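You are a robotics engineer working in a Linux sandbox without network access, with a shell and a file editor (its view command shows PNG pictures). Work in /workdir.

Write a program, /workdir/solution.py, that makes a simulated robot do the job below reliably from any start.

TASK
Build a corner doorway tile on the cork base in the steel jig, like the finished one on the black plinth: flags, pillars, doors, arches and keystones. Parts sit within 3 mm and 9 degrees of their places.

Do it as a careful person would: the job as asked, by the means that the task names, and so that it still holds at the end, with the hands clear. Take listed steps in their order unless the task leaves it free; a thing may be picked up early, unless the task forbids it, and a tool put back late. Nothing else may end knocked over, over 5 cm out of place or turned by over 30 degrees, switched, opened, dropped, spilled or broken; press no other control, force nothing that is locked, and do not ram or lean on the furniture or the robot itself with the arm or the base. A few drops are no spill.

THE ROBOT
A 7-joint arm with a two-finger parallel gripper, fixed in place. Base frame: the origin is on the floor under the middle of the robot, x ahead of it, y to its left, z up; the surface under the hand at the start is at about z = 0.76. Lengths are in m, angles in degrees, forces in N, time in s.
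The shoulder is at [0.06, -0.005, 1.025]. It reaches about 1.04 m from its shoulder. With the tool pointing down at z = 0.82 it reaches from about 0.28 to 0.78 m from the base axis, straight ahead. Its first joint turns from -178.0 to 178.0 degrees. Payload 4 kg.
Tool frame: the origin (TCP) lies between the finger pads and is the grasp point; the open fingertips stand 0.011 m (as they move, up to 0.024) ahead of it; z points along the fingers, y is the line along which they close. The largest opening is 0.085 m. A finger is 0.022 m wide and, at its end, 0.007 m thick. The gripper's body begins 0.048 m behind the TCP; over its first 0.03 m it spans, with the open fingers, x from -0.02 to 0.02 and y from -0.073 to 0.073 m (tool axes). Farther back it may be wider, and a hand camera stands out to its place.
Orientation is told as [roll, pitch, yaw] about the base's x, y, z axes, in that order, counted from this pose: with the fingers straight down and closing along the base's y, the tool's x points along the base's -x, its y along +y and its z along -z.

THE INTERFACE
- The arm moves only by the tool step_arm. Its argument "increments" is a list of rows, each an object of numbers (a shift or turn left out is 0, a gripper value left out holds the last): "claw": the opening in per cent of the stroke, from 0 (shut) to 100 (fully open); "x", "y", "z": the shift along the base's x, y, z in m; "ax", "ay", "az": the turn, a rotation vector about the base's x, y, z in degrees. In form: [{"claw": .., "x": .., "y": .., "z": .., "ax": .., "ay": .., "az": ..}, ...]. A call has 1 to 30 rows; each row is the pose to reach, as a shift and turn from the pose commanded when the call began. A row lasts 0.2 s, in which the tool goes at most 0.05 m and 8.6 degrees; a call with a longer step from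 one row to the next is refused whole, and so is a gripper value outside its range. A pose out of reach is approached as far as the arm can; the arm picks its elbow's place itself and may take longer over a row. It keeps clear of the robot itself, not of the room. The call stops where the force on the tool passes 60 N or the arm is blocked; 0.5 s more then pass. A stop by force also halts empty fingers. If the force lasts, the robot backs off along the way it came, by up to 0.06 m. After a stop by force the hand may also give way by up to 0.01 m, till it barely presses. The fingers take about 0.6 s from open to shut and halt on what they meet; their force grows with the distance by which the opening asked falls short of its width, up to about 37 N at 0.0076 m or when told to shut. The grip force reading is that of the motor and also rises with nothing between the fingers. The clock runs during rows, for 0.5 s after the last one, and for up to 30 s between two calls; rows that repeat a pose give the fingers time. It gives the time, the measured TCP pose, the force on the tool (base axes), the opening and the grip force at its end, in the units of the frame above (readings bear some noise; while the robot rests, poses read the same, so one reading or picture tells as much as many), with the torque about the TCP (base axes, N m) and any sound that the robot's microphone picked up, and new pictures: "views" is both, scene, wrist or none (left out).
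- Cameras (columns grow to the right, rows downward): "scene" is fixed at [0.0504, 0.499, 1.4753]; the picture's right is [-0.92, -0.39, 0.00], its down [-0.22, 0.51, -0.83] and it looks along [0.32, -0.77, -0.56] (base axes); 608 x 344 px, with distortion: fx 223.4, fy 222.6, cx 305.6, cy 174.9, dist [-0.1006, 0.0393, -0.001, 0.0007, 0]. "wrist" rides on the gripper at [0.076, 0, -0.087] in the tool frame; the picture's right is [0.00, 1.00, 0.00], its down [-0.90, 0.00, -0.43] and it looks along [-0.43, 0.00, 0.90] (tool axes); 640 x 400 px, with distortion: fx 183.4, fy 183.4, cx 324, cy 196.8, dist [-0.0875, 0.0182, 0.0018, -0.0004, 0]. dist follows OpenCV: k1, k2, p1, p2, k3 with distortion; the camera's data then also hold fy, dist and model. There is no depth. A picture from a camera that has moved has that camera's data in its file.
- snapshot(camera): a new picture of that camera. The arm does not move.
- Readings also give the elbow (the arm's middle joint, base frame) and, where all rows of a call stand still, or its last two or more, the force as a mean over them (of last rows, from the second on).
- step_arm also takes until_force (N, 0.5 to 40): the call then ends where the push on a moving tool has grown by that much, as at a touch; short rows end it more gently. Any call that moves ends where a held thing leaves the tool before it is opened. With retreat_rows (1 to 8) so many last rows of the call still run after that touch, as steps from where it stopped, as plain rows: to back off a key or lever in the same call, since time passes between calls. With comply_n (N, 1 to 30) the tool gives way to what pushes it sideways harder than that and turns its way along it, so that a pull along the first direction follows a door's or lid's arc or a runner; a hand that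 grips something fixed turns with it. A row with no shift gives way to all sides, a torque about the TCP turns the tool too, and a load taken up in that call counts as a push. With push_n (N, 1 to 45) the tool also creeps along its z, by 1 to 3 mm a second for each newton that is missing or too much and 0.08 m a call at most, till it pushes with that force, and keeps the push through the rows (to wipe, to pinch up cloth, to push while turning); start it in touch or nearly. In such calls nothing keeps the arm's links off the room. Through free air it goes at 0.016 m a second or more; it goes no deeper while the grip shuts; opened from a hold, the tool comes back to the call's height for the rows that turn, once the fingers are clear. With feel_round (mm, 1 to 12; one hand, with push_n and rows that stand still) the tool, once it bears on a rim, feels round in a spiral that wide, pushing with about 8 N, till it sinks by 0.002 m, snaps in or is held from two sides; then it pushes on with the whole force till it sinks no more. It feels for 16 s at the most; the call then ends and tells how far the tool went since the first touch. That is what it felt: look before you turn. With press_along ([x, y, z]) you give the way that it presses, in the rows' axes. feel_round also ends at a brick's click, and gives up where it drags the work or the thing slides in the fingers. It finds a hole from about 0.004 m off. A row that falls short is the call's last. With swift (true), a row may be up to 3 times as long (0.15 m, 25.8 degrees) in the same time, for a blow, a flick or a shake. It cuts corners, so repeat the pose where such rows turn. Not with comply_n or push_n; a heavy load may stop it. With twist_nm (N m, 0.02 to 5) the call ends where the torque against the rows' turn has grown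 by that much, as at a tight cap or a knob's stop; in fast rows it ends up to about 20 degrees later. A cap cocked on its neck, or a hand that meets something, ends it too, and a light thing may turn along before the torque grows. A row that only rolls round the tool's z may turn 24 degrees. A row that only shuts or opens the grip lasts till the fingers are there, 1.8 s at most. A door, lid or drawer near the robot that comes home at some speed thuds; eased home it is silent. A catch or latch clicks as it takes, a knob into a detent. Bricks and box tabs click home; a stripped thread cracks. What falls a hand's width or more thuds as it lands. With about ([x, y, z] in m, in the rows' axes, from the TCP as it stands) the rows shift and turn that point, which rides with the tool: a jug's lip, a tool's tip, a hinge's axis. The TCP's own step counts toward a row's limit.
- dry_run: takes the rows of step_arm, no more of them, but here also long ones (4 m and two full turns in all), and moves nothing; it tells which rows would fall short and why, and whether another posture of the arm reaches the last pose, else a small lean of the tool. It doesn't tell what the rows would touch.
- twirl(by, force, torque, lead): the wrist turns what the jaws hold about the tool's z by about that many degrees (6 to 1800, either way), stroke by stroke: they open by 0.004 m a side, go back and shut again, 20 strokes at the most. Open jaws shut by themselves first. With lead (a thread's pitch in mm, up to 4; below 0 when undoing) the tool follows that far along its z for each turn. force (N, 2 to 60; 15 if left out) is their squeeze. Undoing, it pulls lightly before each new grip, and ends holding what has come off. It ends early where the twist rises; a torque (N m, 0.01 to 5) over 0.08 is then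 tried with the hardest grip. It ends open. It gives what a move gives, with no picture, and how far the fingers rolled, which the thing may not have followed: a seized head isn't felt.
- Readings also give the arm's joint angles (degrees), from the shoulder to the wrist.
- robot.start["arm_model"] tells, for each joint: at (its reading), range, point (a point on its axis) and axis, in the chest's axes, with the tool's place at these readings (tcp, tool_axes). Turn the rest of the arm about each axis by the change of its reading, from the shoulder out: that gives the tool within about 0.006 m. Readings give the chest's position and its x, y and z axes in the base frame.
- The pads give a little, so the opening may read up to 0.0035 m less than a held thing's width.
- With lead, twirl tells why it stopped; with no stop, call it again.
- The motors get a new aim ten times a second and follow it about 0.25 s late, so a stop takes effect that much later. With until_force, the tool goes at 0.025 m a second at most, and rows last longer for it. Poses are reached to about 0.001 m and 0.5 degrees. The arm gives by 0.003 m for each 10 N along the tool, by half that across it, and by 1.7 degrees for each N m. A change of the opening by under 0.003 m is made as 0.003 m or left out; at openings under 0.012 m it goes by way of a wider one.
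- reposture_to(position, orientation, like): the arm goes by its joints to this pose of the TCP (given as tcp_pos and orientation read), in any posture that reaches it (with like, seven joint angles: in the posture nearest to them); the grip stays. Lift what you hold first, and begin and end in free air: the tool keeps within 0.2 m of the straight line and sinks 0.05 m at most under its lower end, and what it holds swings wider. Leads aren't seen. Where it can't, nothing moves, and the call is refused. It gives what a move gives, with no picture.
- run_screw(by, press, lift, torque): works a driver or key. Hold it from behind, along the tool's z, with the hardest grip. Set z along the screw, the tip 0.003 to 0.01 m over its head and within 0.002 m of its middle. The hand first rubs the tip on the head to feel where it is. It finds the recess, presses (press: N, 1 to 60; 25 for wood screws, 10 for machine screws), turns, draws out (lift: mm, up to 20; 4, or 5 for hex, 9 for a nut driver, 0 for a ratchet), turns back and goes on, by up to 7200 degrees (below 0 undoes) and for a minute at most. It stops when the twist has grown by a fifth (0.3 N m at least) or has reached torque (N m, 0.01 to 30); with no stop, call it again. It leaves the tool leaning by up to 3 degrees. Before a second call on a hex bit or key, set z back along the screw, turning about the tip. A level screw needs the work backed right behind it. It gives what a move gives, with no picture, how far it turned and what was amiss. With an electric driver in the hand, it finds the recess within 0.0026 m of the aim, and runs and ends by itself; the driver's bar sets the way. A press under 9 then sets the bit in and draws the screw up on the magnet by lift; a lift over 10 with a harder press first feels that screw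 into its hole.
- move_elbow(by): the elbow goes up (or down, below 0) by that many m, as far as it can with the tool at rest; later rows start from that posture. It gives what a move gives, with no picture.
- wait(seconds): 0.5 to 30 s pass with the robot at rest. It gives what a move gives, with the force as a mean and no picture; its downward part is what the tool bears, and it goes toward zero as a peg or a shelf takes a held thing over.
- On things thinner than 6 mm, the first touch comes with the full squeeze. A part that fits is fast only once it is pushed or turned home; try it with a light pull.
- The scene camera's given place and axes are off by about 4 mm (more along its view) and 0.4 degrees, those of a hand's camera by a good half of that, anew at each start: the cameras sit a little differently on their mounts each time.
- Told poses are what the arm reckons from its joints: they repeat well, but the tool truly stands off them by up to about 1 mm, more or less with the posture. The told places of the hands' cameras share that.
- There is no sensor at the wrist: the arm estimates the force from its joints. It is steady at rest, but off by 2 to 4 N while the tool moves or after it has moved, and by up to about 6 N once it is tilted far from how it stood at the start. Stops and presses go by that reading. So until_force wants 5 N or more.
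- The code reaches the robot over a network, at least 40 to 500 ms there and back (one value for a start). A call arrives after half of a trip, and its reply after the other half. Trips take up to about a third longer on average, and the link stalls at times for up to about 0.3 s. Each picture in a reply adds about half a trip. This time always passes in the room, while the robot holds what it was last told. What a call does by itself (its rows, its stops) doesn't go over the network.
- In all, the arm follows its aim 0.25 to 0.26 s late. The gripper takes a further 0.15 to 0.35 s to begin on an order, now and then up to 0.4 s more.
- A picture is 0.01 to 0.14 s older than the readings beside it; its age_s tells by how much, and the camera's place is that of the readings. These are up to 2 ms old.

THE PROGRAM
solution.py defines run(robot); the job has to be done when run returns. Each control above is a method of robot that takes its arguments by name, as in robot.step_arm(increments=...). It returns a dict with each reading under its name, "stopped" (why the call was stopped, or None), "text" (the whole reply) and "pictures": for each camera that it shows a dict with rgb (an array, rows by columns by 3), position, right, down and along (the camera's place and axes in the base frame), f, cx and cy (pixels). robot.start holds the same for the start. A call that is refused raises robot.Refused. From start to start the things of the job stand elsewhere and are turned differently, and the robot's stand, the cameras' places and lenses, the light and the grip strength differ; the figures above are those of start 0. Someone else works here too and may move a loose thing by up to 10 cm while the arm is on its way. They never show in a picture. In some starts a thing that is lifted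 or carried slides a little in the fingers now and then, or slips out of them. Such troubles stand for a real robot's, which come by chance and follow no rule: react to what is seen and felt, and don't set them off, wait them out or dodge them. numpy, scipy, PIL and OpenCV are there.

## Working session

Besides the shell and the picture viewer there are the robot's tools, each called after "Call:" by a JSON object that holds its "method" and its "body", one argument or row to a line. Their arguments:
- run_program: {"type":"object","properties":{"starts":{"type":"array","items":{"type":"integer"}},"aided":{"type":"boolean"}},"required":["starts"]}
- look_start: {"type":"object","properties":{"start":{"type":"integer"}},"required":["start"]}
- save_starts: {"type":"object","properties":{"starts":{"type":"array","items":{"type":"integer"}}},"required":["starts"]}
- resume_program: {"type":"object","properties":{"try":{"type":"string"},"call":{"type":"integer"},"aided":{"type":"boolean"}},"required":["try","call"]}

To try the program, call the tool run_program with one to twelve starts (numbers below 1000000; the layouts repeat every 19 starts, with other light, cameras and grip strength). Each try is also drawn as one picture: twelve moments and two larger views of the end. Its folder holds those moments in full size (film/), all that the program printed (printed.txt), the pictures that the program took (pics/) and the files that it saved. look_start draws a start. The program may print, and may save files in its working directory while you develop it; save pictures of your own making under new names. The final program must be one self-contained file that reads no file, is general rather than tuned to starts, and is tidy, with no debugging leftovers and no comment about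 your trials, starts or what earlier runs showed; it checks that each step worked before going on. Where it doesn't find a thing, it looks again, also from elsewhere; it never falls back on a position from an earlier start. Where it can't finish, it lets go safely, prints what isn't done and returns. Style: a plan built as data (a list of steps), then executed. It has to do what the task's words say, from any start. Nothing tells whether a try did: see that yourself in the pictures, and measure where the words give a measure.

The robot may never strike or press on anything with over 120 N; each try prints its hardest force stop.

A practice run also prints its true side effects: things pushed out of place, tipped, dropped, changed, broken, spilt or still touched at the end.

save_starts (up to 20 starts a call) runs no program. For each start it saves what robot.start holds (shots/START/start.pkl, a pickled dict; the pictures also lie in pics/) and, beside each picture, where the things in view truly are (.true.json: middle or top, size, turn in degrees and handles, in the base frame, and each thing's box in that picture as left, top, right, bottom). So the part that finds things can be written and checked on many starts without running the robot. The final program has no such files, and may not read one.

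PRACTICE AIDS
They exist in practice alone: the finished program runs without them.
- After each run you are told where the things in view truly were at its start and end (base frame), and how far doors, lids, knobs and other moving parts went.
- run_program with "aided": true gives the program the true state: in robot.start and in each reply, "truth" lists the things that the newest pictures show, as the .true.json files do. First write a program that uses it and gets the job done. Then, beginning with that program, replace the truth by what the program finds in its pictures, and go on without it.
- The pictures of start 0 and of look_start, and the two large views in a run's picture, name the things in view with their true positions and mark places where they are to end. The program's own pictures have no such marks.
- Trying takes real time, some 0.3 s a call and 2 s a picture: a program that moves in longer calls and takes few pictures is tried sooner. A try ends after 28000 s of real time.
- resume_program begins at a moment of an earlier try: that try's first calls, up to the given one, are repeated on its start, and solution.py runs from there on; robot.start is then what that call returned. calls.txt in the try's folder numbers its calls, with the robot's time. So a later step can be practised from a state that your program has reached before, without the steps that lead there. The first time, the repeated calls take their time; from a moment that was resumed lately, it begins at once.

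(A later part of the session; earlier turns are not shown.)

View /tmp/p.png

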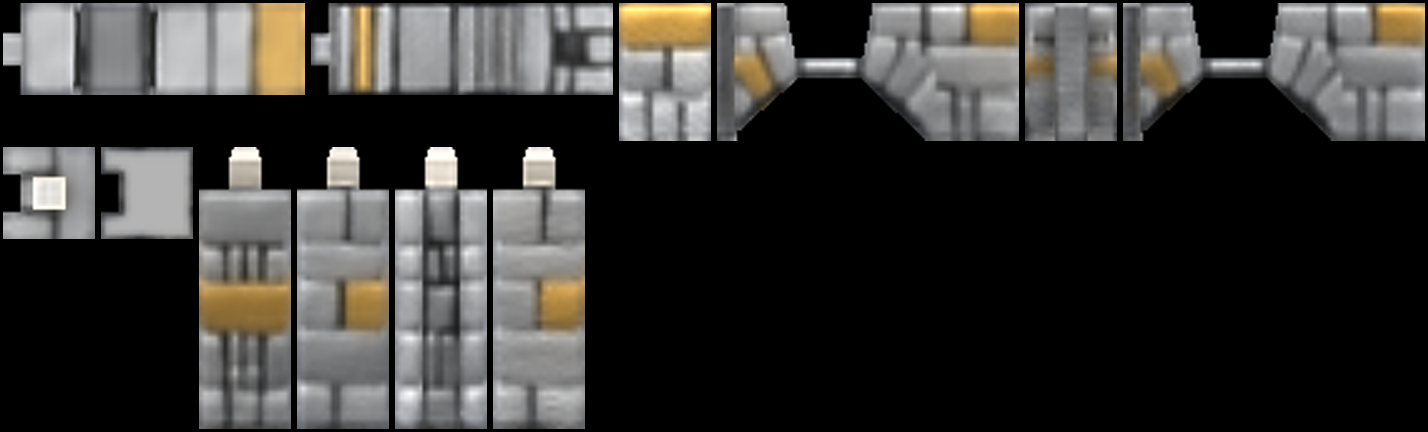

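```bash
cd /workdir && wc -l src/*.py && cat dev/build.sh && cat dev/ed.py && ls dev runs | head -120
```

```text
   92 src/a_geometry.py
  171 src/b_shapes.py
  236 src/c_vision.py
  234 src/d_search.py
  125 src/e_arm.py
  207 src/f_grasps.py
  174 src/g_bench.py
  438 src/h_job.py
  108 src/y_patterns.py
 1785 total
#!/bin/bash
# build.sh [extra dev files...]
cd /workdir; cat src/*.py "$@" > solution.py; python3 -c "import ast;ast.parse(open('solution.py').read())"; wc solution.py
def sub(p,a,b):
    p='/workdir/'+p; s=open(p).read(); assert s.count(a)==1,(p,a,s.count(a)); open(p,'w').write(s.replace(a,b))
def between(p,a,b,new):
    p='/workdir/'+p; s=open(p).read(); i=s.index(a); j=s.index(b,i) if b else len(s); open(p,'w').write(s[:i]+new+s[j:])
A,B,C,D,E,F,G,H=('src/'+n+'.py' for n in 'a_geometry b_shapes c_vision d_search e_arm f_grasps g_bench h_job'.split())
dev:
absent.py
base.py
build.sh
chooses.py
collect.py
drops.py
drops2.py
ed.py
ex1.py
ex2.py
ex3.py
ex4.py
ex5.py
ex6.py
ex7.py
ex8.py
ex9.py
fake.py
hand_obs.py
harness.py
harvest2.py
holds.py
imp.py
imp2.py
layouts.py
learn.py
learn2.py
lib.py
maps.py
motion.py
ontile.py
pack.py
peek.py
plantest.py
rep.py
resume.py
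resurvey.py
seats.py
seats2.py
sheet.py
tilts.py
v1.py
v2.py
v3.py
v4.py
v5.py
v6.py

runs:
002_start2
003_start12
004_start12
005_start12
006_start12
007_start0
008_start0
009_start1
009_start10
009_start3
009_start4
009_start6
009_start8
010_start0
011_start100
011_start101
011_start102
011_start103
011_start104
011_start105
012_start101
012_start106
012_start107
012_start112
012_start114
012_start115
013_start200
013_start202
014_start100
014_start107
014_start200
014_start202
015_start100
015_start107
015_start200
015_start202
015_start209
015_start213
016_start300
016_start301
016_start302
016_start303
016_start304
016_start305
017_start306
017_start307
017_start309
017_start310
017_start311
017_start312
017_start313
017_start315
018_start308
018_start314
018_start316
018_start317
018_start318
018_start320
018_start328
018_start329
019_start321
019_start322
019_start324
019_start331
019_start336
019_start355
020_start308
021_start342
021_start344
021_start347
```

```bash
cd /workdir && cat src/a_geometry.py src/b_shapes.py
```

```text
import base64
import bz2
import functools
import itertools
import math
from collections import Counter, namedtuple

import cv2
import numpy as np
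from scipy import ndimage
from scipy.spatial import ConvexHull, cKDTree
from scipy.spatial.transform import Rotation

TABLE = 760.0
SHOULDER = np.array([60.0, 0.0, 1025.0])
X, Y, UP = np.eye(3)
FLAT = np.array([1.0, 1.0, 0.0])


# ---------------------------------------------------------------- geometry

def turn(vector):
    return Rotation.from_rotvec(vector, degrees=True).as_matrix()


def rz(angle):
    c, s = math.cos(math.radians(angle)), math.sin(math.radians(angle))
    return np.array([[c, -s, 0], [s, c, 0], [0, 0, 1.0]])


def ry(angle):
    c, s = math.cos(math.radians(angle)), math.sin(math.radians(angle))
    return np.array([[c, 0, s], [0, 1.0, 0], [-s, 0, c]])


def turn_between(a, b):
    return Rotation.from_matrix(b @ a.T).as_rotvec(degrees=True)


def length(v):
    return float(np.linalg.norm(v))


def unit(v):
    return v / length(v)


def heading(v):
    return math.degrees(math.atan2(v[1], v[0]))


def angle_between(a, b):
    return math.degrees(math.atan2(length(np.cross(a, b)), a @ b))


def wrap(angle, period=360.0):
    return (angle + period / 2) % period - period / 2


def at_height(p, z):
    return np.array([p[0], p[1], z], float)


def aligning(a, b):
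    """The shortest turn that takes the direction a to b."""
    axis = np.cross(a, b)
    if length(axis) < 1e-6:
        axis = np.cross(a, np.eye(3)[np.argmin(np.abs(a))])
    return turn(unit(axis) * angle_between(a, b))


class Pose(namedtuple('Pose', 'p R')):
    def __matmul__(self, other):
        return Pose(self.p + self.R @ other.p, self.R @ other.R)

    def inverse(self):
        return Pose(-self.R.T @ self.p, self.R.T)

    def apply(self, points):
        return points @ self.R.T + self.p

    def shifted(self, by):
        return Pose(self.p + by, self.R)

    def twisted(self, twist, about):
        """Shifted by twist[:3] and turned by twist[3:] (radians) about a point."""
        R = Rotation.from_rotvec(twist[3:]).as_matrix()
        return Pose(about + twist[:3] + R @ (self.p - about), R @ self.R)


def level_pose(x, y, z, yaw):
    return Pose(np.array([x, y, z], float), rz(yaw))


# ---------------------------------------------------------------- the things
# Colours are (brightness, warmth), both counted in the brightness of the mat.

MAT, STONE, OCHRE, CREAM = (1.0, 0.0), (1.9, 0.27), (1.6, 1.3), (2.3, 0.65)
STEEL, BLACK, CORK, BEECH, OAK = (2.4, 0.37), (0.5, 0.1), (1.65, 1.15), (1.5, 0.93), (0.75, 0.17)


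def box(x, y, z, colour=STONE):
    return np.array(list(itertools.product(x, y, z)), float), colour


def prism(outline, half_depth, colour=STONE):
    return np.array([(x, y, z) for x, z in outline for y in (-half_depth, half_depth)], float), colour


def slab(x, y):
    """A stretch of a flag, whose outer edges and corners are rounded."""
    rings = ((17.3, 0), (18.3, 1.2), (18.3, 6.4), (17.3, 7.6))
    whole = [rz(a) @ (half, side * (half - 3.5), z) for half, z in rings for a in (0, 90, 180, 270) for side in (-1, 1)]
    return np.unique(np.clip(whole, *zip(x, y, (0, 9))).round(3), axis=0), STONE


def peg(x, y, foot, top, colour=CREAM):
    rings = ((3.1, foot), (3.1, top - 3), (2.2, top))
    return np.array([(x + a * r, y + b * r, z) for r, z in rings for a in (-1, 1) for b in (-1, 1)]), colour


def stud(x, y, foot, top):
    return np.array([(x, y, z) + rz(a) @ X * 2.9 for a in range(0, 360, 45) for z in (foot, top)]), STEEL


def around(*pieces):
    return [(corners @ rz(a).T, colour) for corners, colour in pieces for a in (0, 90, 180, 270)]


PIECES = {
    'plain flag': [slab((-19, 19), (-19, 19))],
    'holed flag': [slab((-19, -12.8), (-19, 19)), slab((-6.2, 19), (-19, 19)), slab((-12.8, -6.2), (-19, 6.2)), slab((-12.8, -6.2), (12.8, 19))],
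    'pillar': [box((-9.2, 5.6), (-5.6, 9.2), (0, 75.2)), box((5.6, 9.2), (4.2, 9.2), (0, 75.2)),
               box((-9.2, -4.2), (-9.2, -5.6), (0, 75.2)), box((4.2, 9.2), (-9.2, -4.2), (0, 75.2))],
    'jamb': [box((-5.6, 9.2), (-9.2, 9.2), (0, 47.2)), box((-9.2, -5.6), (4.2, 9.2), (0, 47.2)),
             box((-9.2, -5.6), (-9.2, -4.2), (0, 47.2)), peg(0, 0, 47.2, 55.6)],
    'door': [box((-21.8, 21.8), (-2.8, 2.8), (0, 46.6), OAK),
             prism([(-19, 46.6), (19, 46.6), (13, 54.7), (5, 58.9), (-5, 58.9), (-13, 54.7)], 2.8, OAK)],
    'arch': [prism([(-26.5, 1.5), (-14.3, 12.3), (-17, 26.8), (-26.5, 26.8)], 9.2),
             prism([(-1.7, 12.3), (11.5, 0), (29.5, 0), (29.5, 26.8), (1, 26.8)], 9.2),
             box((-14.5, -1.5), (-9.2, 9.2), (12.3, 16)), box((-30, -26.5), (-2.9, 2.9), (0, 26.8))],
    'keystone': [prism([(-5.7, 0), (5.7, 0), (8.4, 15.9), (-8.4, 15.9)], 10.2, OCHRE)],
    'holder': [box((-30, 30), (-17.3, 17.3), (0, 18.8), BEECH), box((-30, 30), (24.7, 43), (0, 18.8), BEECH),
               box((-30, 30), (-43, -24.7), (0, 18.8), BEECH), box((-29, 29), (-25, 25), (0, 5), BLACK)],
    'jig': [box((-59.9, 59.9), (-59.9, 59.9), (0, 6.4), STEEL), box((-38, 38), (-38, 38), (6.4, 12), CORK),
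            *around(box((38, 49.8), (-13.8, 13.8), (6.4, 9.6), BLACK), stud(45, 0, 9.6, 10.9)),
            peg(-28.5, 28.5, 12, 33), peg(28.5, 28.5, 12, 33), peg(-28.5, -28.5, 12, 33), peg(19, -19, 12, 16.6)],
}
FLAGS = ('plain flag', 'holed flag')


class Shape:
    """A solid made of convex pieces, with its stones' pattern where it has one."""

    def __init__(self, kind):
        self.pieces, sides, planes, colours, side_of = [], {}, [], [], []
        for corners, colour in PIECES[kind]:
            own = np.unique(ConvexHull(corners).equations.round(4) + 0.0, axis=0)
            self.pieces.append((corners, slice(len(planes), len(planes) + len(own))))
            for plane in own:
                planes.append(plane)
                colours.append(colour)
                side_of.append(sides.setdefault((colour, *plane[:3].round()), len(sides)))
        self.planes, self.colours, self.side_of = np.array(planes), np.float32(colours), np.array(side_of)
        self.corners = np.vstack([corners for corners, _ in self.pieces])
        self.low, self.high = self.corners.min(0), self.corners.max(0)
        self.centre = (self.low + self.high) / 2
        self.radius = np.linalg.norm(self.corners - self.centre, axis=1).max()
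        self.pattern, self.rests = None, [UP]
        if kind not in ('jig', 'holder'):
            counts = np.round(self.high - self.low).astype(int) + 1
            self.pitch = (self.high - self.low) / (counts - 1)
            grid = self.low + self.pitch * np.moveaxis(np.indices(counts), 0, -1)
            inside = self.outside_by(grid) < 0.5
            self.shell = inside & ~ndimage.binary_erosion(inside)
            self.skin = grid[self.shell]
            self.balance = grid[inside].mean(0)
            self.rests += [up for up in self.steady_faces() if angle_between(up, UP) > 5]

    def steady_faces(self):
        """The directions that point up in each of the ways that the solid can lie."""
        for plane in np.unique(ConvexHull(self.corners).equations.round(3) + 0.0, axis=0):
            up = -unit(plane[:3])
            corners = (self.corners - self.balance) @ aligning(up, UP).T
            low = corners[:, 2].min()
            foot = ConvexHull(corners[corners[:, 2] < low + 0.2, :2])
            if foot.equations[:, 2].max() < 0.11 * low:
                yield up

    def outside_by(self, points):
        beyond = points @ self.planes[:, :3].T + self.planes[:, 3]
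        return np.min([beyond[..., own].max(-1) for _, own in self.pieces], axis=0)

    def paint(self, colours):
        """Spread one colour for each point of the skin over a grid of half the pitch."""
        volume = np.zeros(self.shell.shape + (2,), np.float32)
        volume[self.shell] = colours
        volume = volume[tuple(ndimage.distance_transform_edt(~self.shell, return_distances=False, return_indices=True))]
        self.pattern = ndimage.zoom(volume, [(2 * n - 1) / n for n in self.shell.shape] + [1], order=1)

    def colour_at(self, points, faces):
        if self.pattern is None:
            return self.colours[faces]
        cells = np.clip(np.rint(2 * (points - self.low) / self.pitch).astype(int), 0, np.array(self.pattern.shape[:3]) - 1)
        return self.pattern[tuple(cells.T)]


SHAPES = {kind: Shape(kind) for kind in PIECES}


class Body:
    def __init__(self, kind, pose):
        self.kind, self.shape, self.pose = kind, SHAPES[kind], pose

    @property
    def centre(self):
        return self.pose.apply(self.shape.centre)

    @property
    def corners(self):
        return self.pose.apply(self.shape.corners)

    @property
    def tilt(self):
        return angle_between(self.pose.R[:, 2], UP)

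    @property
    def glow(self):
        """How much warm light falls on its sides from below: the holder throws that on a door that stands in it."""
        return 3.6 if self.kind == 'door' and abs(self.pose.p[2] - TABLE - 5) < 1 and self.tilt < 5 else 0.0

    def at(self, pose):
        return Body(self.kind, pose)


def lying(kind, R, place):
    """A body of this attitude on the table, its middle over a place."""
    shape = SHAPES[kind]
    return Body(kind, Pose(at_height(place[:2] - (R @ shape.centre)[:2], TABLE - (shape.corners @ R[2]).min()), R))


def tip_ahead(opening):
    """How far the fingertips stand ahead of the TCP."""
    return math.sqrt(57.15 ** 2 - (opening / 2 - 5) ** 2) - 33.1


def hand_boxes(opening):
    """The hand as boxes in the tool's frame: fingers, linkage and palm, then body, socket, camera and wrist."""
    h, t = opening / 2, tip_ahead(opening)
    finger = [((-11, 11), (h, h + 7.5), (t - 20, t)), ((-12, 12), (h, h + 14), (t - 38, t - 20)),
              ((-19, 19), (min(h, 8), h + 32), (t - 62, t - 38))]
    rest = [((-20, 20), (-73, 73), (-95, t - 62)), ((-38, 38), (-46, 46), (-160, -78)), ((-60, -38), (-16, 16), (-120, -78)),
            ((38, 106), (-23, 23), (-135, -76)), ((-48, 100), (-48, 48), (-310, -150))]
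    return finger + [(x, (-y[1], -y[0]), z) for x, y, z in finger] + rest


def box_points(spans, pitch):
    """Points all over the faces of a box."""
    axes = [np.linspace(a, b, 2 + int((b - a) / pitch)) for a, b in spans]
    grid = np.stack(np.meshgrid(*axes, indexing='ij'), -1)
    shell = np.ones(grid.shape[:3], bool)
    shell[1:-1, 1:-1, 1:-1] = False
    return grid[shell]
```

```bash
cd /workdir && cat src/c_vision.py src/d_search.py
```

```text
# ---------------------------------------------------------------- pictures and model fitting

def blur(image, sigma):
    return cv2.GaussianBlur(image, (0, 0), sigma, borderType=cv2.BORDER_REPLICATE)


def grow(mask, by):
    return cv2.dilate(mask.astype(np.uint8), cv2.getStructuringElement(cv2.MORPH_ELLIPSE, (2 * by + 1,) * 2)) > 0


def features(colour):
    """Log brightness and warmth per brightness, each scaled to its usual scatter."""
    bright = colour[..., 0] + 0.25
    warm = colour[..., 1] / bright
    return np.dstack([np.log(bright) / 0.09, warm / (1 + 2.5 * np.abs(warm)) / 0.025])


class Camera:
    """The hand camera: its told mount, the error of that mount, and its blur in pixels."""
    mount = Pose(np.array([75.7, 0, -86.9]), ry(-25.5) @ rz(90))

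    def __init__(self):
        self.error, self.blur = np.zeros(6), 0.8


def told_pose(data):
    axes = np.column_stack([data['right'], data['down'], data['along']])
    return Pose(1000 * np.array(data['position']), Rotation.from_matrix(axes).as_matrix())


class Picture:
    def __init__(self, data, camera, opening):
        self.data, self.camera, self.told = data, camera, told_pose(data)
        self.tool = self.told @ camera.mount.inverse()
        rgb = data['rgb'].astype(np.float32)
        self.free = np.ones(rgb.shape[:2], np.uint8)
        for spans in hand_boxes(opening)[:7]:
            outline = cv2.convexHull(np.int32(self.project(self.tool.apply(box_points(spans, 12)))))
            cv2.fillConvexPoly(self.free, outline, 0)
        self.free = cv2.erode(self.free, np.ones((3, 3), np.uint8), borderValue=0)
        glare = (rgb.min(2) > 225) & (rgb.max(2) > 252)
        rgb /= self.mat_colour(rgb)
        bright = rgb.mean(2)
        green = blur(rgb[..., 1] - 1.2 * bright, 1.0) > 0.03
        self.colour = np.dstack([bright, np.select([glare, green], [bright * STEEL[1] / STEEL[0], -0.4 * bright], rgb[..., 0] - rgb[..., 2])])

    def mat_colour(self, rgb):
        pixels = blur(rgb, 1.5)[::3, ::3][self.free[::3, ::3] > 0] + 0.5
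        coolness = pixels[:, 2] / pixels[:, 0]
        mat = np.median(pixels[coolness >= np.percentile(coolness, 75)], axis=0)
        for _ in range(3):
            ratio = pixels / mat
            bright = ratio.mean(1, keepdims=True)
            like = (np.abs(bright[:, 0] - 1) < 0.35) & (np.abs(ratio / bright - 1).max(1) < 0.05)
            if like.any():
                mat = np.median(pixels[like], axis=0)
        return mat

    @property
    def pose(self):
        return self.told @ Pose(self.camera.error[:3], Rotation.from_rotvec(self.camera.error[3:]).as_matrix())

    def project(self, points):
        q = self.pose.inverse().apply(points)
        z = np.maximum(q[..., 2], 1e-3)
        x, y = q[..., 0] / z, q[..., 1] / z
        k1, k2, p1, p2, k3 = self.data['dist']
        r = x * x + y * y
        g = 1 + r * (k1 + r * (k2 + r * k3))
        u = self.data['cx'] + self.data['f'] * (x * g + 2 * p1 * x * y + p2 * (r + 2 * x * x))
        v = self.data['cy'] + self.data['fy'] * (y * g + p1 * (r + 2 * y * y) + 2 * p2 * x * y)
        return np.clip(np.stack([u, v], -1), -3000, 3000).astype(np.float32)

    def sample(self, image, pixels, how=cv2.INTER_LINEAR):
        return cv2.remap(image, pixels, None, how)

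    def shows(self, points):
        """The share of these points that lies in the picture and clear of the hand."""
        return self.sample(self.free, self.project(points[None]), cv2.INTER_NEAREST).mean()


Layer = namedtuple('Layer', 'near colour side')


class Crop:
    """A picture resampled as if its camera looked straight at a point, with the known things drawn to match."""

    def __init__(self, picture, centre, radius, step, others=()):
        eye = picture.pose
        along = unit(centre - eye.p)
        right = unit(np.cross(eye.R[:, 1], along))
        self.frame = Pose(eye.p, np.column_stack([right, np.cross(along, right), along]))
        depth = length(centre - eye.p)
        self.step, self.focal = step, depth / step
        self.half = int(radius / math.sqrt(max(0.3, 1 - (radius / depth) ** 2)) / step) + 1
        self.slopes = np.arange(-self.half, self.half + 1, dtype=np.float32) / np.float32(self.focal)
        self.rays = np.stack(np.broadcast_arrays(self.slopes, self.slopes[:, None], np.float32(1)), -1)
        pixels = picture.project(self.frame.apply(self.rays * depth))
        zoom = max(0.05, math.sqrt(abs(np.linalg.det(pixels[self.half:, self.half:][[0, 1], [1, 0]] - pixels[self.half, self.half]))))
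        smoothing = max(0.01, 0.45 * math.sqrt(max(0, zoom ** 2 - 1)))
        self.blur = math.hypot(picture.camera.blur, smoothing) / zoom
        self.seen = np.maximum(picture.sample(blur(picture.colour, smoothing) if smoothing > 0.3 else picture.colour, pixels), np.float32([0, -9]))
        self.valid = picture.sample(picture.free, pixels, cv2.INTER_NEAREST) > 0
        size = self.valid.shape
        layer = Layer(np.zeros(size, np.float32), np.full(size + (2,), MAT, np.float32), np.zeros(size, int))
        self.behind = self.draw(layer, others)

    def project(self, points):
        q = self.frame.inverse().apply(points)
        return q[..., :2] / np.maximum(q[..., 2:], 1.0) * self.focal + self.half

    def draw(self, base, bodies):
        """Cast the crop's rays at bodies, over what is drawn already; near is the inverse depth."""
        near, colour, side = base.near.copy(), base.colour.copy(), base.side.copy()
        for body in bodies:
            shape, pose = body.shape, self.frame.inverse() @ body.pose
            middle = pose.apply(shape.centre)
            if length(middle[:2]) - 1.5 * shape.radius > 1.42 * self.slopes[-1] * middle[2]:
                continue
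            normals = shape.planes[:, :3] @ pose.R.T
            offsets = normals @ pose.p - shape.planes[:, 3]
            planes = np.float32(normals / np.where(offsets == 0, 1e-6, offsets)[:, None])
            face = np.full(near.shape, -1)
            for corners, own in shape.pieces:
                q = pose.apply(corners)
                outline = q[:, :2] / np.maximum(q[:, 2:], 1.0) * self.focal + self.half
                (x0, y0), (x1, y1) = np.maximum(outline.min(0), 0).astype(int), np.maximum(outline.max(0) + 1, 0).astype(int)
                front, (a, b, c) = offsets[own] < 0, planes[own].T[..., None, None]
                hits = a * self.slopes[x0:x1] + (b * self.slopes[y0:y1, None] + c)
                if hits.size and front.any():
                    entries = hits[front]
                    entry = entries.min(0)
                    met = entry > np.maximum(hits[~front].max(0), near[y0:y1, x0:x1])
                    near[y0:y1, x0:x1][met] = entry[met]
                    face[y0:y1, x0:x1][met] = own.start + np.flatnonzero(front)[entries[:, met].argmin(0)]
            met = face >= 0
            faces = face[met]
            points = pose.inverse().apply(self.rays[met] / near[met][:, None])
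            height = np.maximum(points @ body.pose.R[2] + body.pose.p[2] - TABLE, 0)
            aside = 1 - (shape.planes[:, :3] @ body.pose.R[2])[faces]
            shade = np.maximum(0.25, 1 - aside * (0.34 + 0.25 * np.exp(-height / 7)))
            colour[met] = shape.colour_at(points, faces) * np.c_[shade, shade * (1 + body.glow * aside * np.exp(-height / 45))]
            side[met] = side.max() + 1 + shape.side_of[faces]
        return Layer(near, colour, side)

    def expected(self, layer, softness=0.0):
        """The layer as this camera would show it, each side lit as brightly as it is seen."""
        sides, weight, prior = layer.side.ravel(), self.valid.ravel(), 12 / self.step ** 2
        gains = ((np.bincount(sides, weight * self.seen[..., 0].ravel()) + prior)
                 / (np.bincount(sides, weight * blur(layer.colour[..., 0], self.blur).ravel()) + prior))
        lit = layer.colour * np.float32(np.clip(gains, 0.5, 1.6))[layer.side][..., None]
        return features(blur(lit, math.hypot(self.blur, softness / self.step)))

    def misfit(self, expected, softness=0.0):
        """Seen minus expected, with most of the broad shading taken out."""
        seen = blur(self.seen, softness / self.step) if softness else self.seen
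        rest = (features(seen) - expected) * self.valid[..., None]
        return (rest - np.float32([0.85, 0.4]) * blur(rest, 3.5 / self.step)) * self.valid[..., None]

    def pull(self, bodies, about, softness):
        """Normal equations for the twist about a point that makes bodies fit this crop better."""
        layer = self.draw(self.behind, bodies)
        own = layer.near > self.behind.near
        zone = grow(own, math.ceil((1.0 + 1.5 * softness) / self.step)) & self.valid
        zone &= cv2.dilate(layer.near * own, np.ones((2 * math.ceil((1.0 + 1.5 * softness) / self.step) + 1,) * 2)) > 0.97 * layer.near
        if not zone.any():
            return np.zeros((6, 6)), np.zeros(6)
        expected = self.expected(layer, softness)
        rest = self.misfit(expected, softness)[zone]
        size = 2 * math.ceil((1.0 + 1.5 * softness) / self.step) + 1
        near = np.where(own, layer.near, cv2.dilate(layer.near * own, np.ones((size, size))))[zone]
        gx, gy = (cv2.Sobel(expected, -1, *order, ksize=1, scale=0.5)[zone] for order in ((1, 0), (0, 1)))
        rays = self.rays[zone]
        shift = np.stack([-gx, -gy, gx * rays[:, :1] + gy * rays[:, 1:2]], -1) * (self.focal * near)[:, None, None] @ self.frame.R.T
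        arms = self.frame.apply(rays / near[:, None]) - about
        slope = np.concatenate([shift, np.cross(arms[:, None], shift)], -1).reshape(-1, 6)
        weighted = slope.T * (self.step ** 2 / (1 + (rest.ravel() / 2) ** 2))
        return weighted @ slope, weighted @ rest.ravel()

    def costs(self, bodies):
        """The misfit round the bodies without them and with them."""
        layer = self.draw(self.behind, bodies)
        zone = grow(layer.near > self.behind.near, math.ceil(3 / self.step)) & self.valid
        return np.array([np.log1p((self.misfit(self.expected(drawn))[zone] / 2) ** 2).sum()
                         for drawn in (self.behind, layer)]) * self.step ** 2


ON_TABLE = np.eye(6)[:, [0, 1, 5]]
LEVEL = np.eye(6)[:, [0, 1, 2, 5]]
ANY_WAY = np.eye(6)


class Fit(namedtuple('Fit', 'bodies gain quality')):
    """gain is the misfit that the bodies take away, quality its share of all the misfit round them."""

    @property
    def body(self):
        return self.bodies[0]


def fit(bodies, crops, freedom, softnesses):
    """Move bodies, as one, to where they best explain the crops."""
    if not crops:
        return Fit(bodies, 0.0, 0.0)
    lever = np.array([1, 1, 1] + [bodies[0].shape.radius] * 3)
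    for softness in softnesses:
        about = bodies[0].centre
        H, b = map(sum, zip(*(crop.pull(bodies, about, softness) for crop in crops)))
        twist = freedom @ np.linalg.solve(freedom.T @ (H + np.diag(2.0 * lever ** 2)) @ freedom, freedom.T @ b) * 1.3
        twist /= max(1, length(twist * lever) / (1 + 2 * softness))
        bodies = [body.at(body.pose.twisted(twist, about)) for body in bodies]
    without, within = sum(crop.costs(bodies) for crop in crops)
    return Fit(bodies, without - within, (without - within) / (without + 1))


def calibrate(camera, jig, pictures):
    """Find the error of the camera's mount, its blur and the jig's place together."""
    prior = np.diag([1 / 2.0 ** 2] * 3 + [1 / 0.004 ** 2] * 3 + [0] * 3) * 400
    for step, softness in [(2.0, 4), (2.0, 3), (2.0, 2), (2.0, 2), (1.5, 1), (1.0, 1), (1.0, 0), (0.7, 0), (0.7, 0), (0.7, 0)]:
        H, b = prior.copy(), -prior @ np.r_[camera.error, 0, 0, 0]
        for picture in pictures:
            own_H, own_b = Crop(picture, jig.centre, 95, step).pull([jig], jig.centre, softness)
            eye, arm = picture.pose, jig.centre - picture.pose.p
            effect = np.c_[-np.block([[eye.R, np.cross(eye.R.T, arm).T], [np.zeros((3, 3)), eye.R]]), ON_TABLE]
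            H, b = H + effect.T @ own_H @ effect, b + effect.T @ own_b
        change = np.linalg.solve(H, b) * 1.2
        camera.error = camera.error + change[:6]
        jig = jig.at(jig.pose.twisted(ON_TABLE @ change[6:], jig.centre))
        if softness == 0 and step == 1.0:
            misfits = {}
            for camera.blur in np.arange(0.5, 1.9, 0.15):
                misfits[camera.blur] = sum(Crop(picture, jig.centre, 95, 1.0).costs([jig])[1] for picture in pictures[:2])
            camera.blur = min(misfits, key=misfits.get)
    return jig


# ---------------------------------------------------------------- finding things

def nearest_views(pictures, point, count=4):
    around_point = point + 15 * np.vstack([np.eye(3), -np.eye(3)])
    showing = [picture for picture in pictures if picture.shows(around_point) > 0.8]
    return sorted(showing, key=lambda picture: length(picture.pose.p - point))[:count]


def refine(body, views, others, freedom, softnesses=(2, 1, 1, 0.5, 0, 0), step=0.8):
    return fit([body], [Crop(view, body.centre, body.shape.radius + 12, step, others) for view in views], freedom, softnesses)


def resting(kind, place, rests, every=15):
    return [lying(kind, rz(yaw) @ aligning(up, UP), place) for up in rests for yaw in range(0, 360, every)]


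def tumbled(kind, centre, every=20):
    """A body in attitudes spread evenly over all that there are."""
    count = int(41250 / every ** 2)
    ups = [ry(math.degrees(math.acos(1 - (2 * k + 1) / count))) @ rz(137.5 * k) for k in range(count)]
    return [Body(kind, Pose(centre - rz(yaw) @ R @ SHAPES[kind].centre, rz(yaw) @ R)) for R in ups for yaw in range(0, 360, every)]


def shifts_within(reach, pitch, heights=(0,)):
    steps = np.arange(-reach, reach + 0.1, pitch)
    return np.array(list(itertools.product(steps, steps, heights)))


def match(guesses, shifts, pictures, others, step):
    """Slide a drawing of each guess over the pictures; give the guesses at their best shifts, best first."""
    centre = np.mean([guess.centre for guess in guesses], axis=0)
    size = max(guess.shape.radius + length(guess.centre - centre) for guess in guesses) + 3 * step
    reach = np.linalg.norm(shifts, axis=1).max()
    costs = np.zeros((2, len(guesses), len(shifts)), np.float32)
    for picture in pictures:
        crop, stencil = Crop(picture, centre, size + reach, step, others), Crop(picture, centre, size, step)
        plain = features(blur(crop.behind.colour, crop.blur + 0.5))
        seen = features(blur(crop.seen, 0.5))
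        seen, plain = np.where(crop.valid[..., None], seen, plain) * TRUST, plain * TRUST
        energy, unexplained = (seen ** 2).sum(2), ((seen - plain) ** 2).sum(2)
        places = (crop.project(centre + shifts) - stencil.half).T[::-1]
        for k, guess in enumerate(guesses):
            layer = stencil.draw(stencil.behind, [guess])
            own, ring = layer.near > 0, grow(layer.near > 0, 2)
            drawn = features(blur(layer.colour, crop.blur + 0.5)) * TRUST * own[..., None]
            inside, outside = np.float32(own), np.float32(ring & ~own)
            rim, body = (cv2.matchTemplate(unexplained, mask, cv2.TM_CCORR) for mask in (outside, inside))
            left = cv2.matchTemplate(energy, inside, cv2.TM_CCORR) - 2 * cv2.matchTemplate(seen, drawn, cv2.TM_CCORR) + (drawn ** 2).sum()
            for row, cost in enumerate((left + rim, body + rim)):
                costs[row, k] += ndimage.map_coordinates(cost, places, order=1, mode='nearest')
    shares = (costs[0] + 1) / (costs[1] + 1)
    return [(guesses[k].at(guesses[k].pose.shifted(shifts[shares[k].argmin()])), shares[k].min()) for k in np.argsort(shares.min(1))]


TRUST = np.float32([0.6, 1.0])


def identify(guesses, shifts, views, others, freedom, keep=6):
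    """The best fit that comes of the few most promising of many guesses."""
    chosen = []
    for guess, share in match(guesses, shifts, views[:3], others, 1.6):
        if share > 0.75 or len(chosen) == keep:
            break
        if all(guess.kind != other.kind or length(turn_between(guess.pose.R, other.pose.R)) > 35 for other in chosen):
            chosen.append(guess)
    rough = sorted((refine(guess, views[:3], others, freedom, (3, 2, 1, 1), 1.3) for guess in chosen), key=merit, reverse=True)
    fine = [refine(found.body, views, others, freedom, (1, 0.5, 0, 0)) for found in rough[:1 + keep // 3]]
    return max(fine, key=merit, default=Fit(guesses[:1], 0.0, 0.0))


def merit(found):
    return found.quality * abs(found.gain) ** 0.25


def as_held(part, pivot, down, picture, others):
    """The part where it is seen to have slid or pivoted between the pads; only a clear change counts."""
    axis, flag = picture.tool.R[:, 1], part.kind in FLAGS
    freedom = np.array([np.r_[down, 0, 0, 0], np.r_[np.cross(axis, part.centre - pivot), axis]]).T
    guesses = [part.at(part.pose.twisted(np.r_[0, 0, 0, angle * axis], pivot)) for angle in np.radians(range(-24, 25, 3))]
    likely = [guess for guess, _ in match(guesses, np.outer(np.arange(-3, 12 if flag else 24), down), [picture], others, 1.0)[:4]]
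    crops = [Crop(picture, part.centre + 8 * down, part.shape.radius + 18, 0.5, others)]
    still = fit([part], crops, freedom, ())

    def benefit(found):
        change = length(found.body.centre - part.centre) / 300 + length(turn_between(part.pose.R, found.body.pose.R)) / 300
        return min(found.quality - still.quality, (found.gain - still.gain) / (abs(found.gain) + 100)) - change

    best = max((fit([start], crops, freedom, (1.5, 1, 0.5, 0, 0, 0)) for start in [part] + likely), key=benefit)
    return best.body if benefit(best) > (0.07 if flag else 0.035) else part


def beyond(now, before):
    """How far features lie outside all that another picture shows at and next to each pixel."""
    kernel = np.ones((3, 3))
    return np.linalg.norm(np.maximum(0, np.maximum(now - cv2.dilate(before, kernel), cv2.erode(before, kernel) - now)), axis=2)


Blob = namedtuple('Blob', 'centre size places')


class Chart:
    """The table from above: where it ends, and how high the things on it stand that have no model."""
    CELL, SIZE, LEVELS, TALLEST = 2.0, 600, np.arange(3.0, 130, 6), 128

    def __init__(self, centre, pictures):
        self.origin = centre[:2] - self.CELL * self.SIZE / 2
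        votes = np.zeros((2, self.SIZE, self.SIZE))
        for picture in pictures:
            crop, bare, _ = self.read(picture, [])
            votes += [self.warp(crop, bare, 0), self.warp(crop, crop.valid, 0)]
        labels, _ = ndimage.label(~grow(votes[0] < np.maximum(2, 0.8 * votes[1]), 3))
        sizes = np.bincount(labels.ravel())[1:]
        mat = self.places(*np.nonzero(np.isin(labels, 1 + np.flatnonzero(sizes > 0.1 * sizes.max()))))
        self.table = grow(self.cover(mat), 3)
        self.unseen = ~grow(self.cover(np.vstack([mat, SHOULDER])), 3)
        self.clear, self.odd = np.zeros((2, len(self.LEVELS), self.SIZE, self.SIZE), np.uint8)
        self.clutter = np.float32(self.TALLEST * self.table)
        self.first_views, self.first_known = [], []

    def cells(self, points):
        """Row and column indices under points."""
        cells = np.clip(np.rint((points[..., :2] - self.origin) / self.CELL).astype(int), 0, self.SIZE - 1)
        return cells[..., 1], cells[..., 0]

    def places(self, rows, columns):
        return np.stack([self.origin[0] + self.CELL * columns, self.origin[1] + self.CELL * rows, TABLE + 0.0 * rows], -1)

    def cover(self, points):
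        outline = cv2.convexHull(np.int32(np.rint((points[:, :2] - self.origin) / self.CELL)))
        return cv2.fillConvexPoly(np.zeros((self.SIZE, self.SIZE), np.uint8), outline, 1) > 0

    def warp(self, crop, image, height, flags=cv2.WARP_INVERSE_MAP):
        """What a crop that looks straight down shows behind each cell at a height."""
        a, b, c = crop.project(self.places(np.array([0, 0, 1]), np.array([0, 1, 0])) + height * UP)
        size = (self.SIZE, self.SIZE) if flags else crop.valid.shape
        warped = cv2.warpAffine(np.float32(image), np.column_stack([b - a, c - a, a]), size, flags=flags)
        return warped > 0 if image.dtype == bool else warped

    @staticmethod
    def read(picture, known):
        """A view straight down, where it shows bare mat, and where something that isn't known."""
        height = picture.pose.p[2] - TABLE
        crop = Crop(picture, at_height(picture.pose.p, TABLE), 0.84 * height, height / 170, known)
        bright, warm = np.moveaxis(blur(crop.seen, 0.8), -1, 0)
        bare = (np.abs(warm) < 0.03 + 0.045 * bright) & (bright < 1.6) & (bright > 0.35)
        unknown = crop.valid & ~grow(crop.behind.near > 0, 3)
        return crop, bare & unknown, ~bare & unknown

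    def carve(self, pictures, known):
        """Whatever no picture looks through to the bare mat may be solid; what is out of view stays as it was."""
        self.clear[:] = self.odd[:] = 0
        views = np.zeros_like(self.clear[0])
        for picture in pictures:
            crop, bare, strange = self.read(picture, known)
            on_table = self.warp(crop, ~grow(~self.table, 2), 0, flags=0)
            bare = ~grow(~bare, 1) & on_table
            views += self.warp(crop, crop.valid, self.LEVELS[0])
            for k, height in enumerate(self.LEVELS):
                self.clear[k] += self.warp(crop, bare, height)
                self.odd[k] += self.warp(crop, strange & on_table, height)
        solid = np.logical_and.accumulate(self.clear == 0)
        occupied = ndimage.binary_opening(solid[0] & (self.odd[0] >= 2), iterations=2) | (solid[0] & (views < 2) & (self.clutter > 0))
        self.clutter = np.float32(occupied * np.minimum(solid.sum(0) * 6 + 3, np.where(self.clutter > 0, self.clutter, self.TALLEST)))

    def blobs(self):
        solid = ((self.odd[1:4] >= 2) & (self.odd[1:4] >= 4 * np.int16(self.clear[1:4]))).any(0) & self.table
        labels, _ = ndimage.label(ndimage.binary_opening(solid, iterations=2))
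        for k, box in enumerate(ndimage.find_objects(labels), 1):
            rows, columns = np.nonzero(labels[box] == k)
            places = self.places(rows + box[0].start, columns + box[1].start)
            centre, size, _ = cv2.minAreaRect(np.float32(places[:, :2]))
            yield Blob(at_height(centre, TABLE), np.sort(size), places)

    def novelty(self, picture, first, known):
        """A view straight down, and how far it is from both the known bodies and the first view from there."""
        crop, _, strange = self.read(picture, known)
        now = features(blur(crop.seen, 0.7))
        novelty = np.where(crop.behind.near > 0, beyond(now, crop.expected(crop.behind, 0.7 * crop.step)), 3 * strange)
        old = self.read(first, self.first_known)[0]
        change = beyond(now, features(blur(old.seen, 0.7)))
        vacated = (old.behind.near > 0) & (crop.behind.near == 0)
        return crop, blur(np.float32(np.minimum(np.minimum(novelty, 3), np.where(vacated, 3, change))), 1.0)

    def is_old(self, found):
        """Whether a find is only something that lay there from the first."""
        views = nearest_views(self.first_views, found.body.centre)
        return refine(found.body, views, self.first_known, ON_TABLE, ()).quality > max(0.2, found.quality - 0.25)

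    def suspects(self, pictures, known):
        """The places where most views show something new, the plainest first."""
        levels = self.LEVELS[:18]
        total, count = np.zeros((2, len(levels), self.SIZE, self.SIZE), np.float32)
        for picture, first in zip(pictures, self.first_views):
            crop, novelty = self.novelty(picture, first, known)
            for k, height in enumerate(levels):
                open_view = self.warp(crop, crop.valid & (crop.behind.near * (crop.frame.p[2] - TABLE - height) < 1), height)
                total[k] += self.warp(crop, novelty, height) * open_view
                count[k] += open_view
        top = ndimage.maximum_filter(self.heights(known, 0) - TABLE, 7)
        scores = total / (count + 0.7) * (levels[:, None, None] < top + 16) * self.table
        score = blur(scores.max(0), 1.5)
        places = []
        while len(places) < 6 and score.max() > 0.5:
            peak = np.unravel_index(score.argmax(), score.shape)
            labels, _ = ndimage.label(score > 0.6 * score[peak])
            rows, columns = np.nonzero(labels == labels[peak])
            near = np.hypot(rows - peak[0], columns - peak[1]) < 70 / self.CELL
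            rows, columns = rows[near], columns[near]
            profile = scores[:, rows, columns].sum(1)
            places.append((score[rows, columns].sum(), self.places(rows, columns).mean(0) + UP * np.average(levels, weights=profile ** 4)))
            score[grow(self.cover(self.places(rows, columns)), 4)] = 0
        return [place for _, place in sorted(places, key=lambda weighed: -weighed[0])]

    def heights(self, bodies, leeway):
        """How high each cell is built up with these bodies; carving overrates the clutter, low things most, so it gets some leeway."""
        clutter = self.clutter - np.float32(np.where(self.clutter < 60, leeway, min(leeway, 10)))
        heights = np.where(self.unseen, np.float32(160), np.maximum(clutter, 0)) + TABLE
        for body in bodies:
            for corners, _ in body.shape.pieces:
                corners = body.pose.apply(corners)
                np.maximum(heights, corners[:, 2].max(), out=heights, where=self.cover(corners))
        return heights


def plan_size(kind):
    return np.sort(np.ptp(SHAPES[kind].corners[:, :2], axis=0))


def tiles(places, pitch):
    """The middles of the squares that these places fill."""
    _, tile, counts = np.unique(np.floor((places - places.min(0)) / pitch), axis=0, return_inverse=True, return_counts=True)
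    return [places[tile == k].mean(0) for k in np.flatnonzero(counts > 12)]
```

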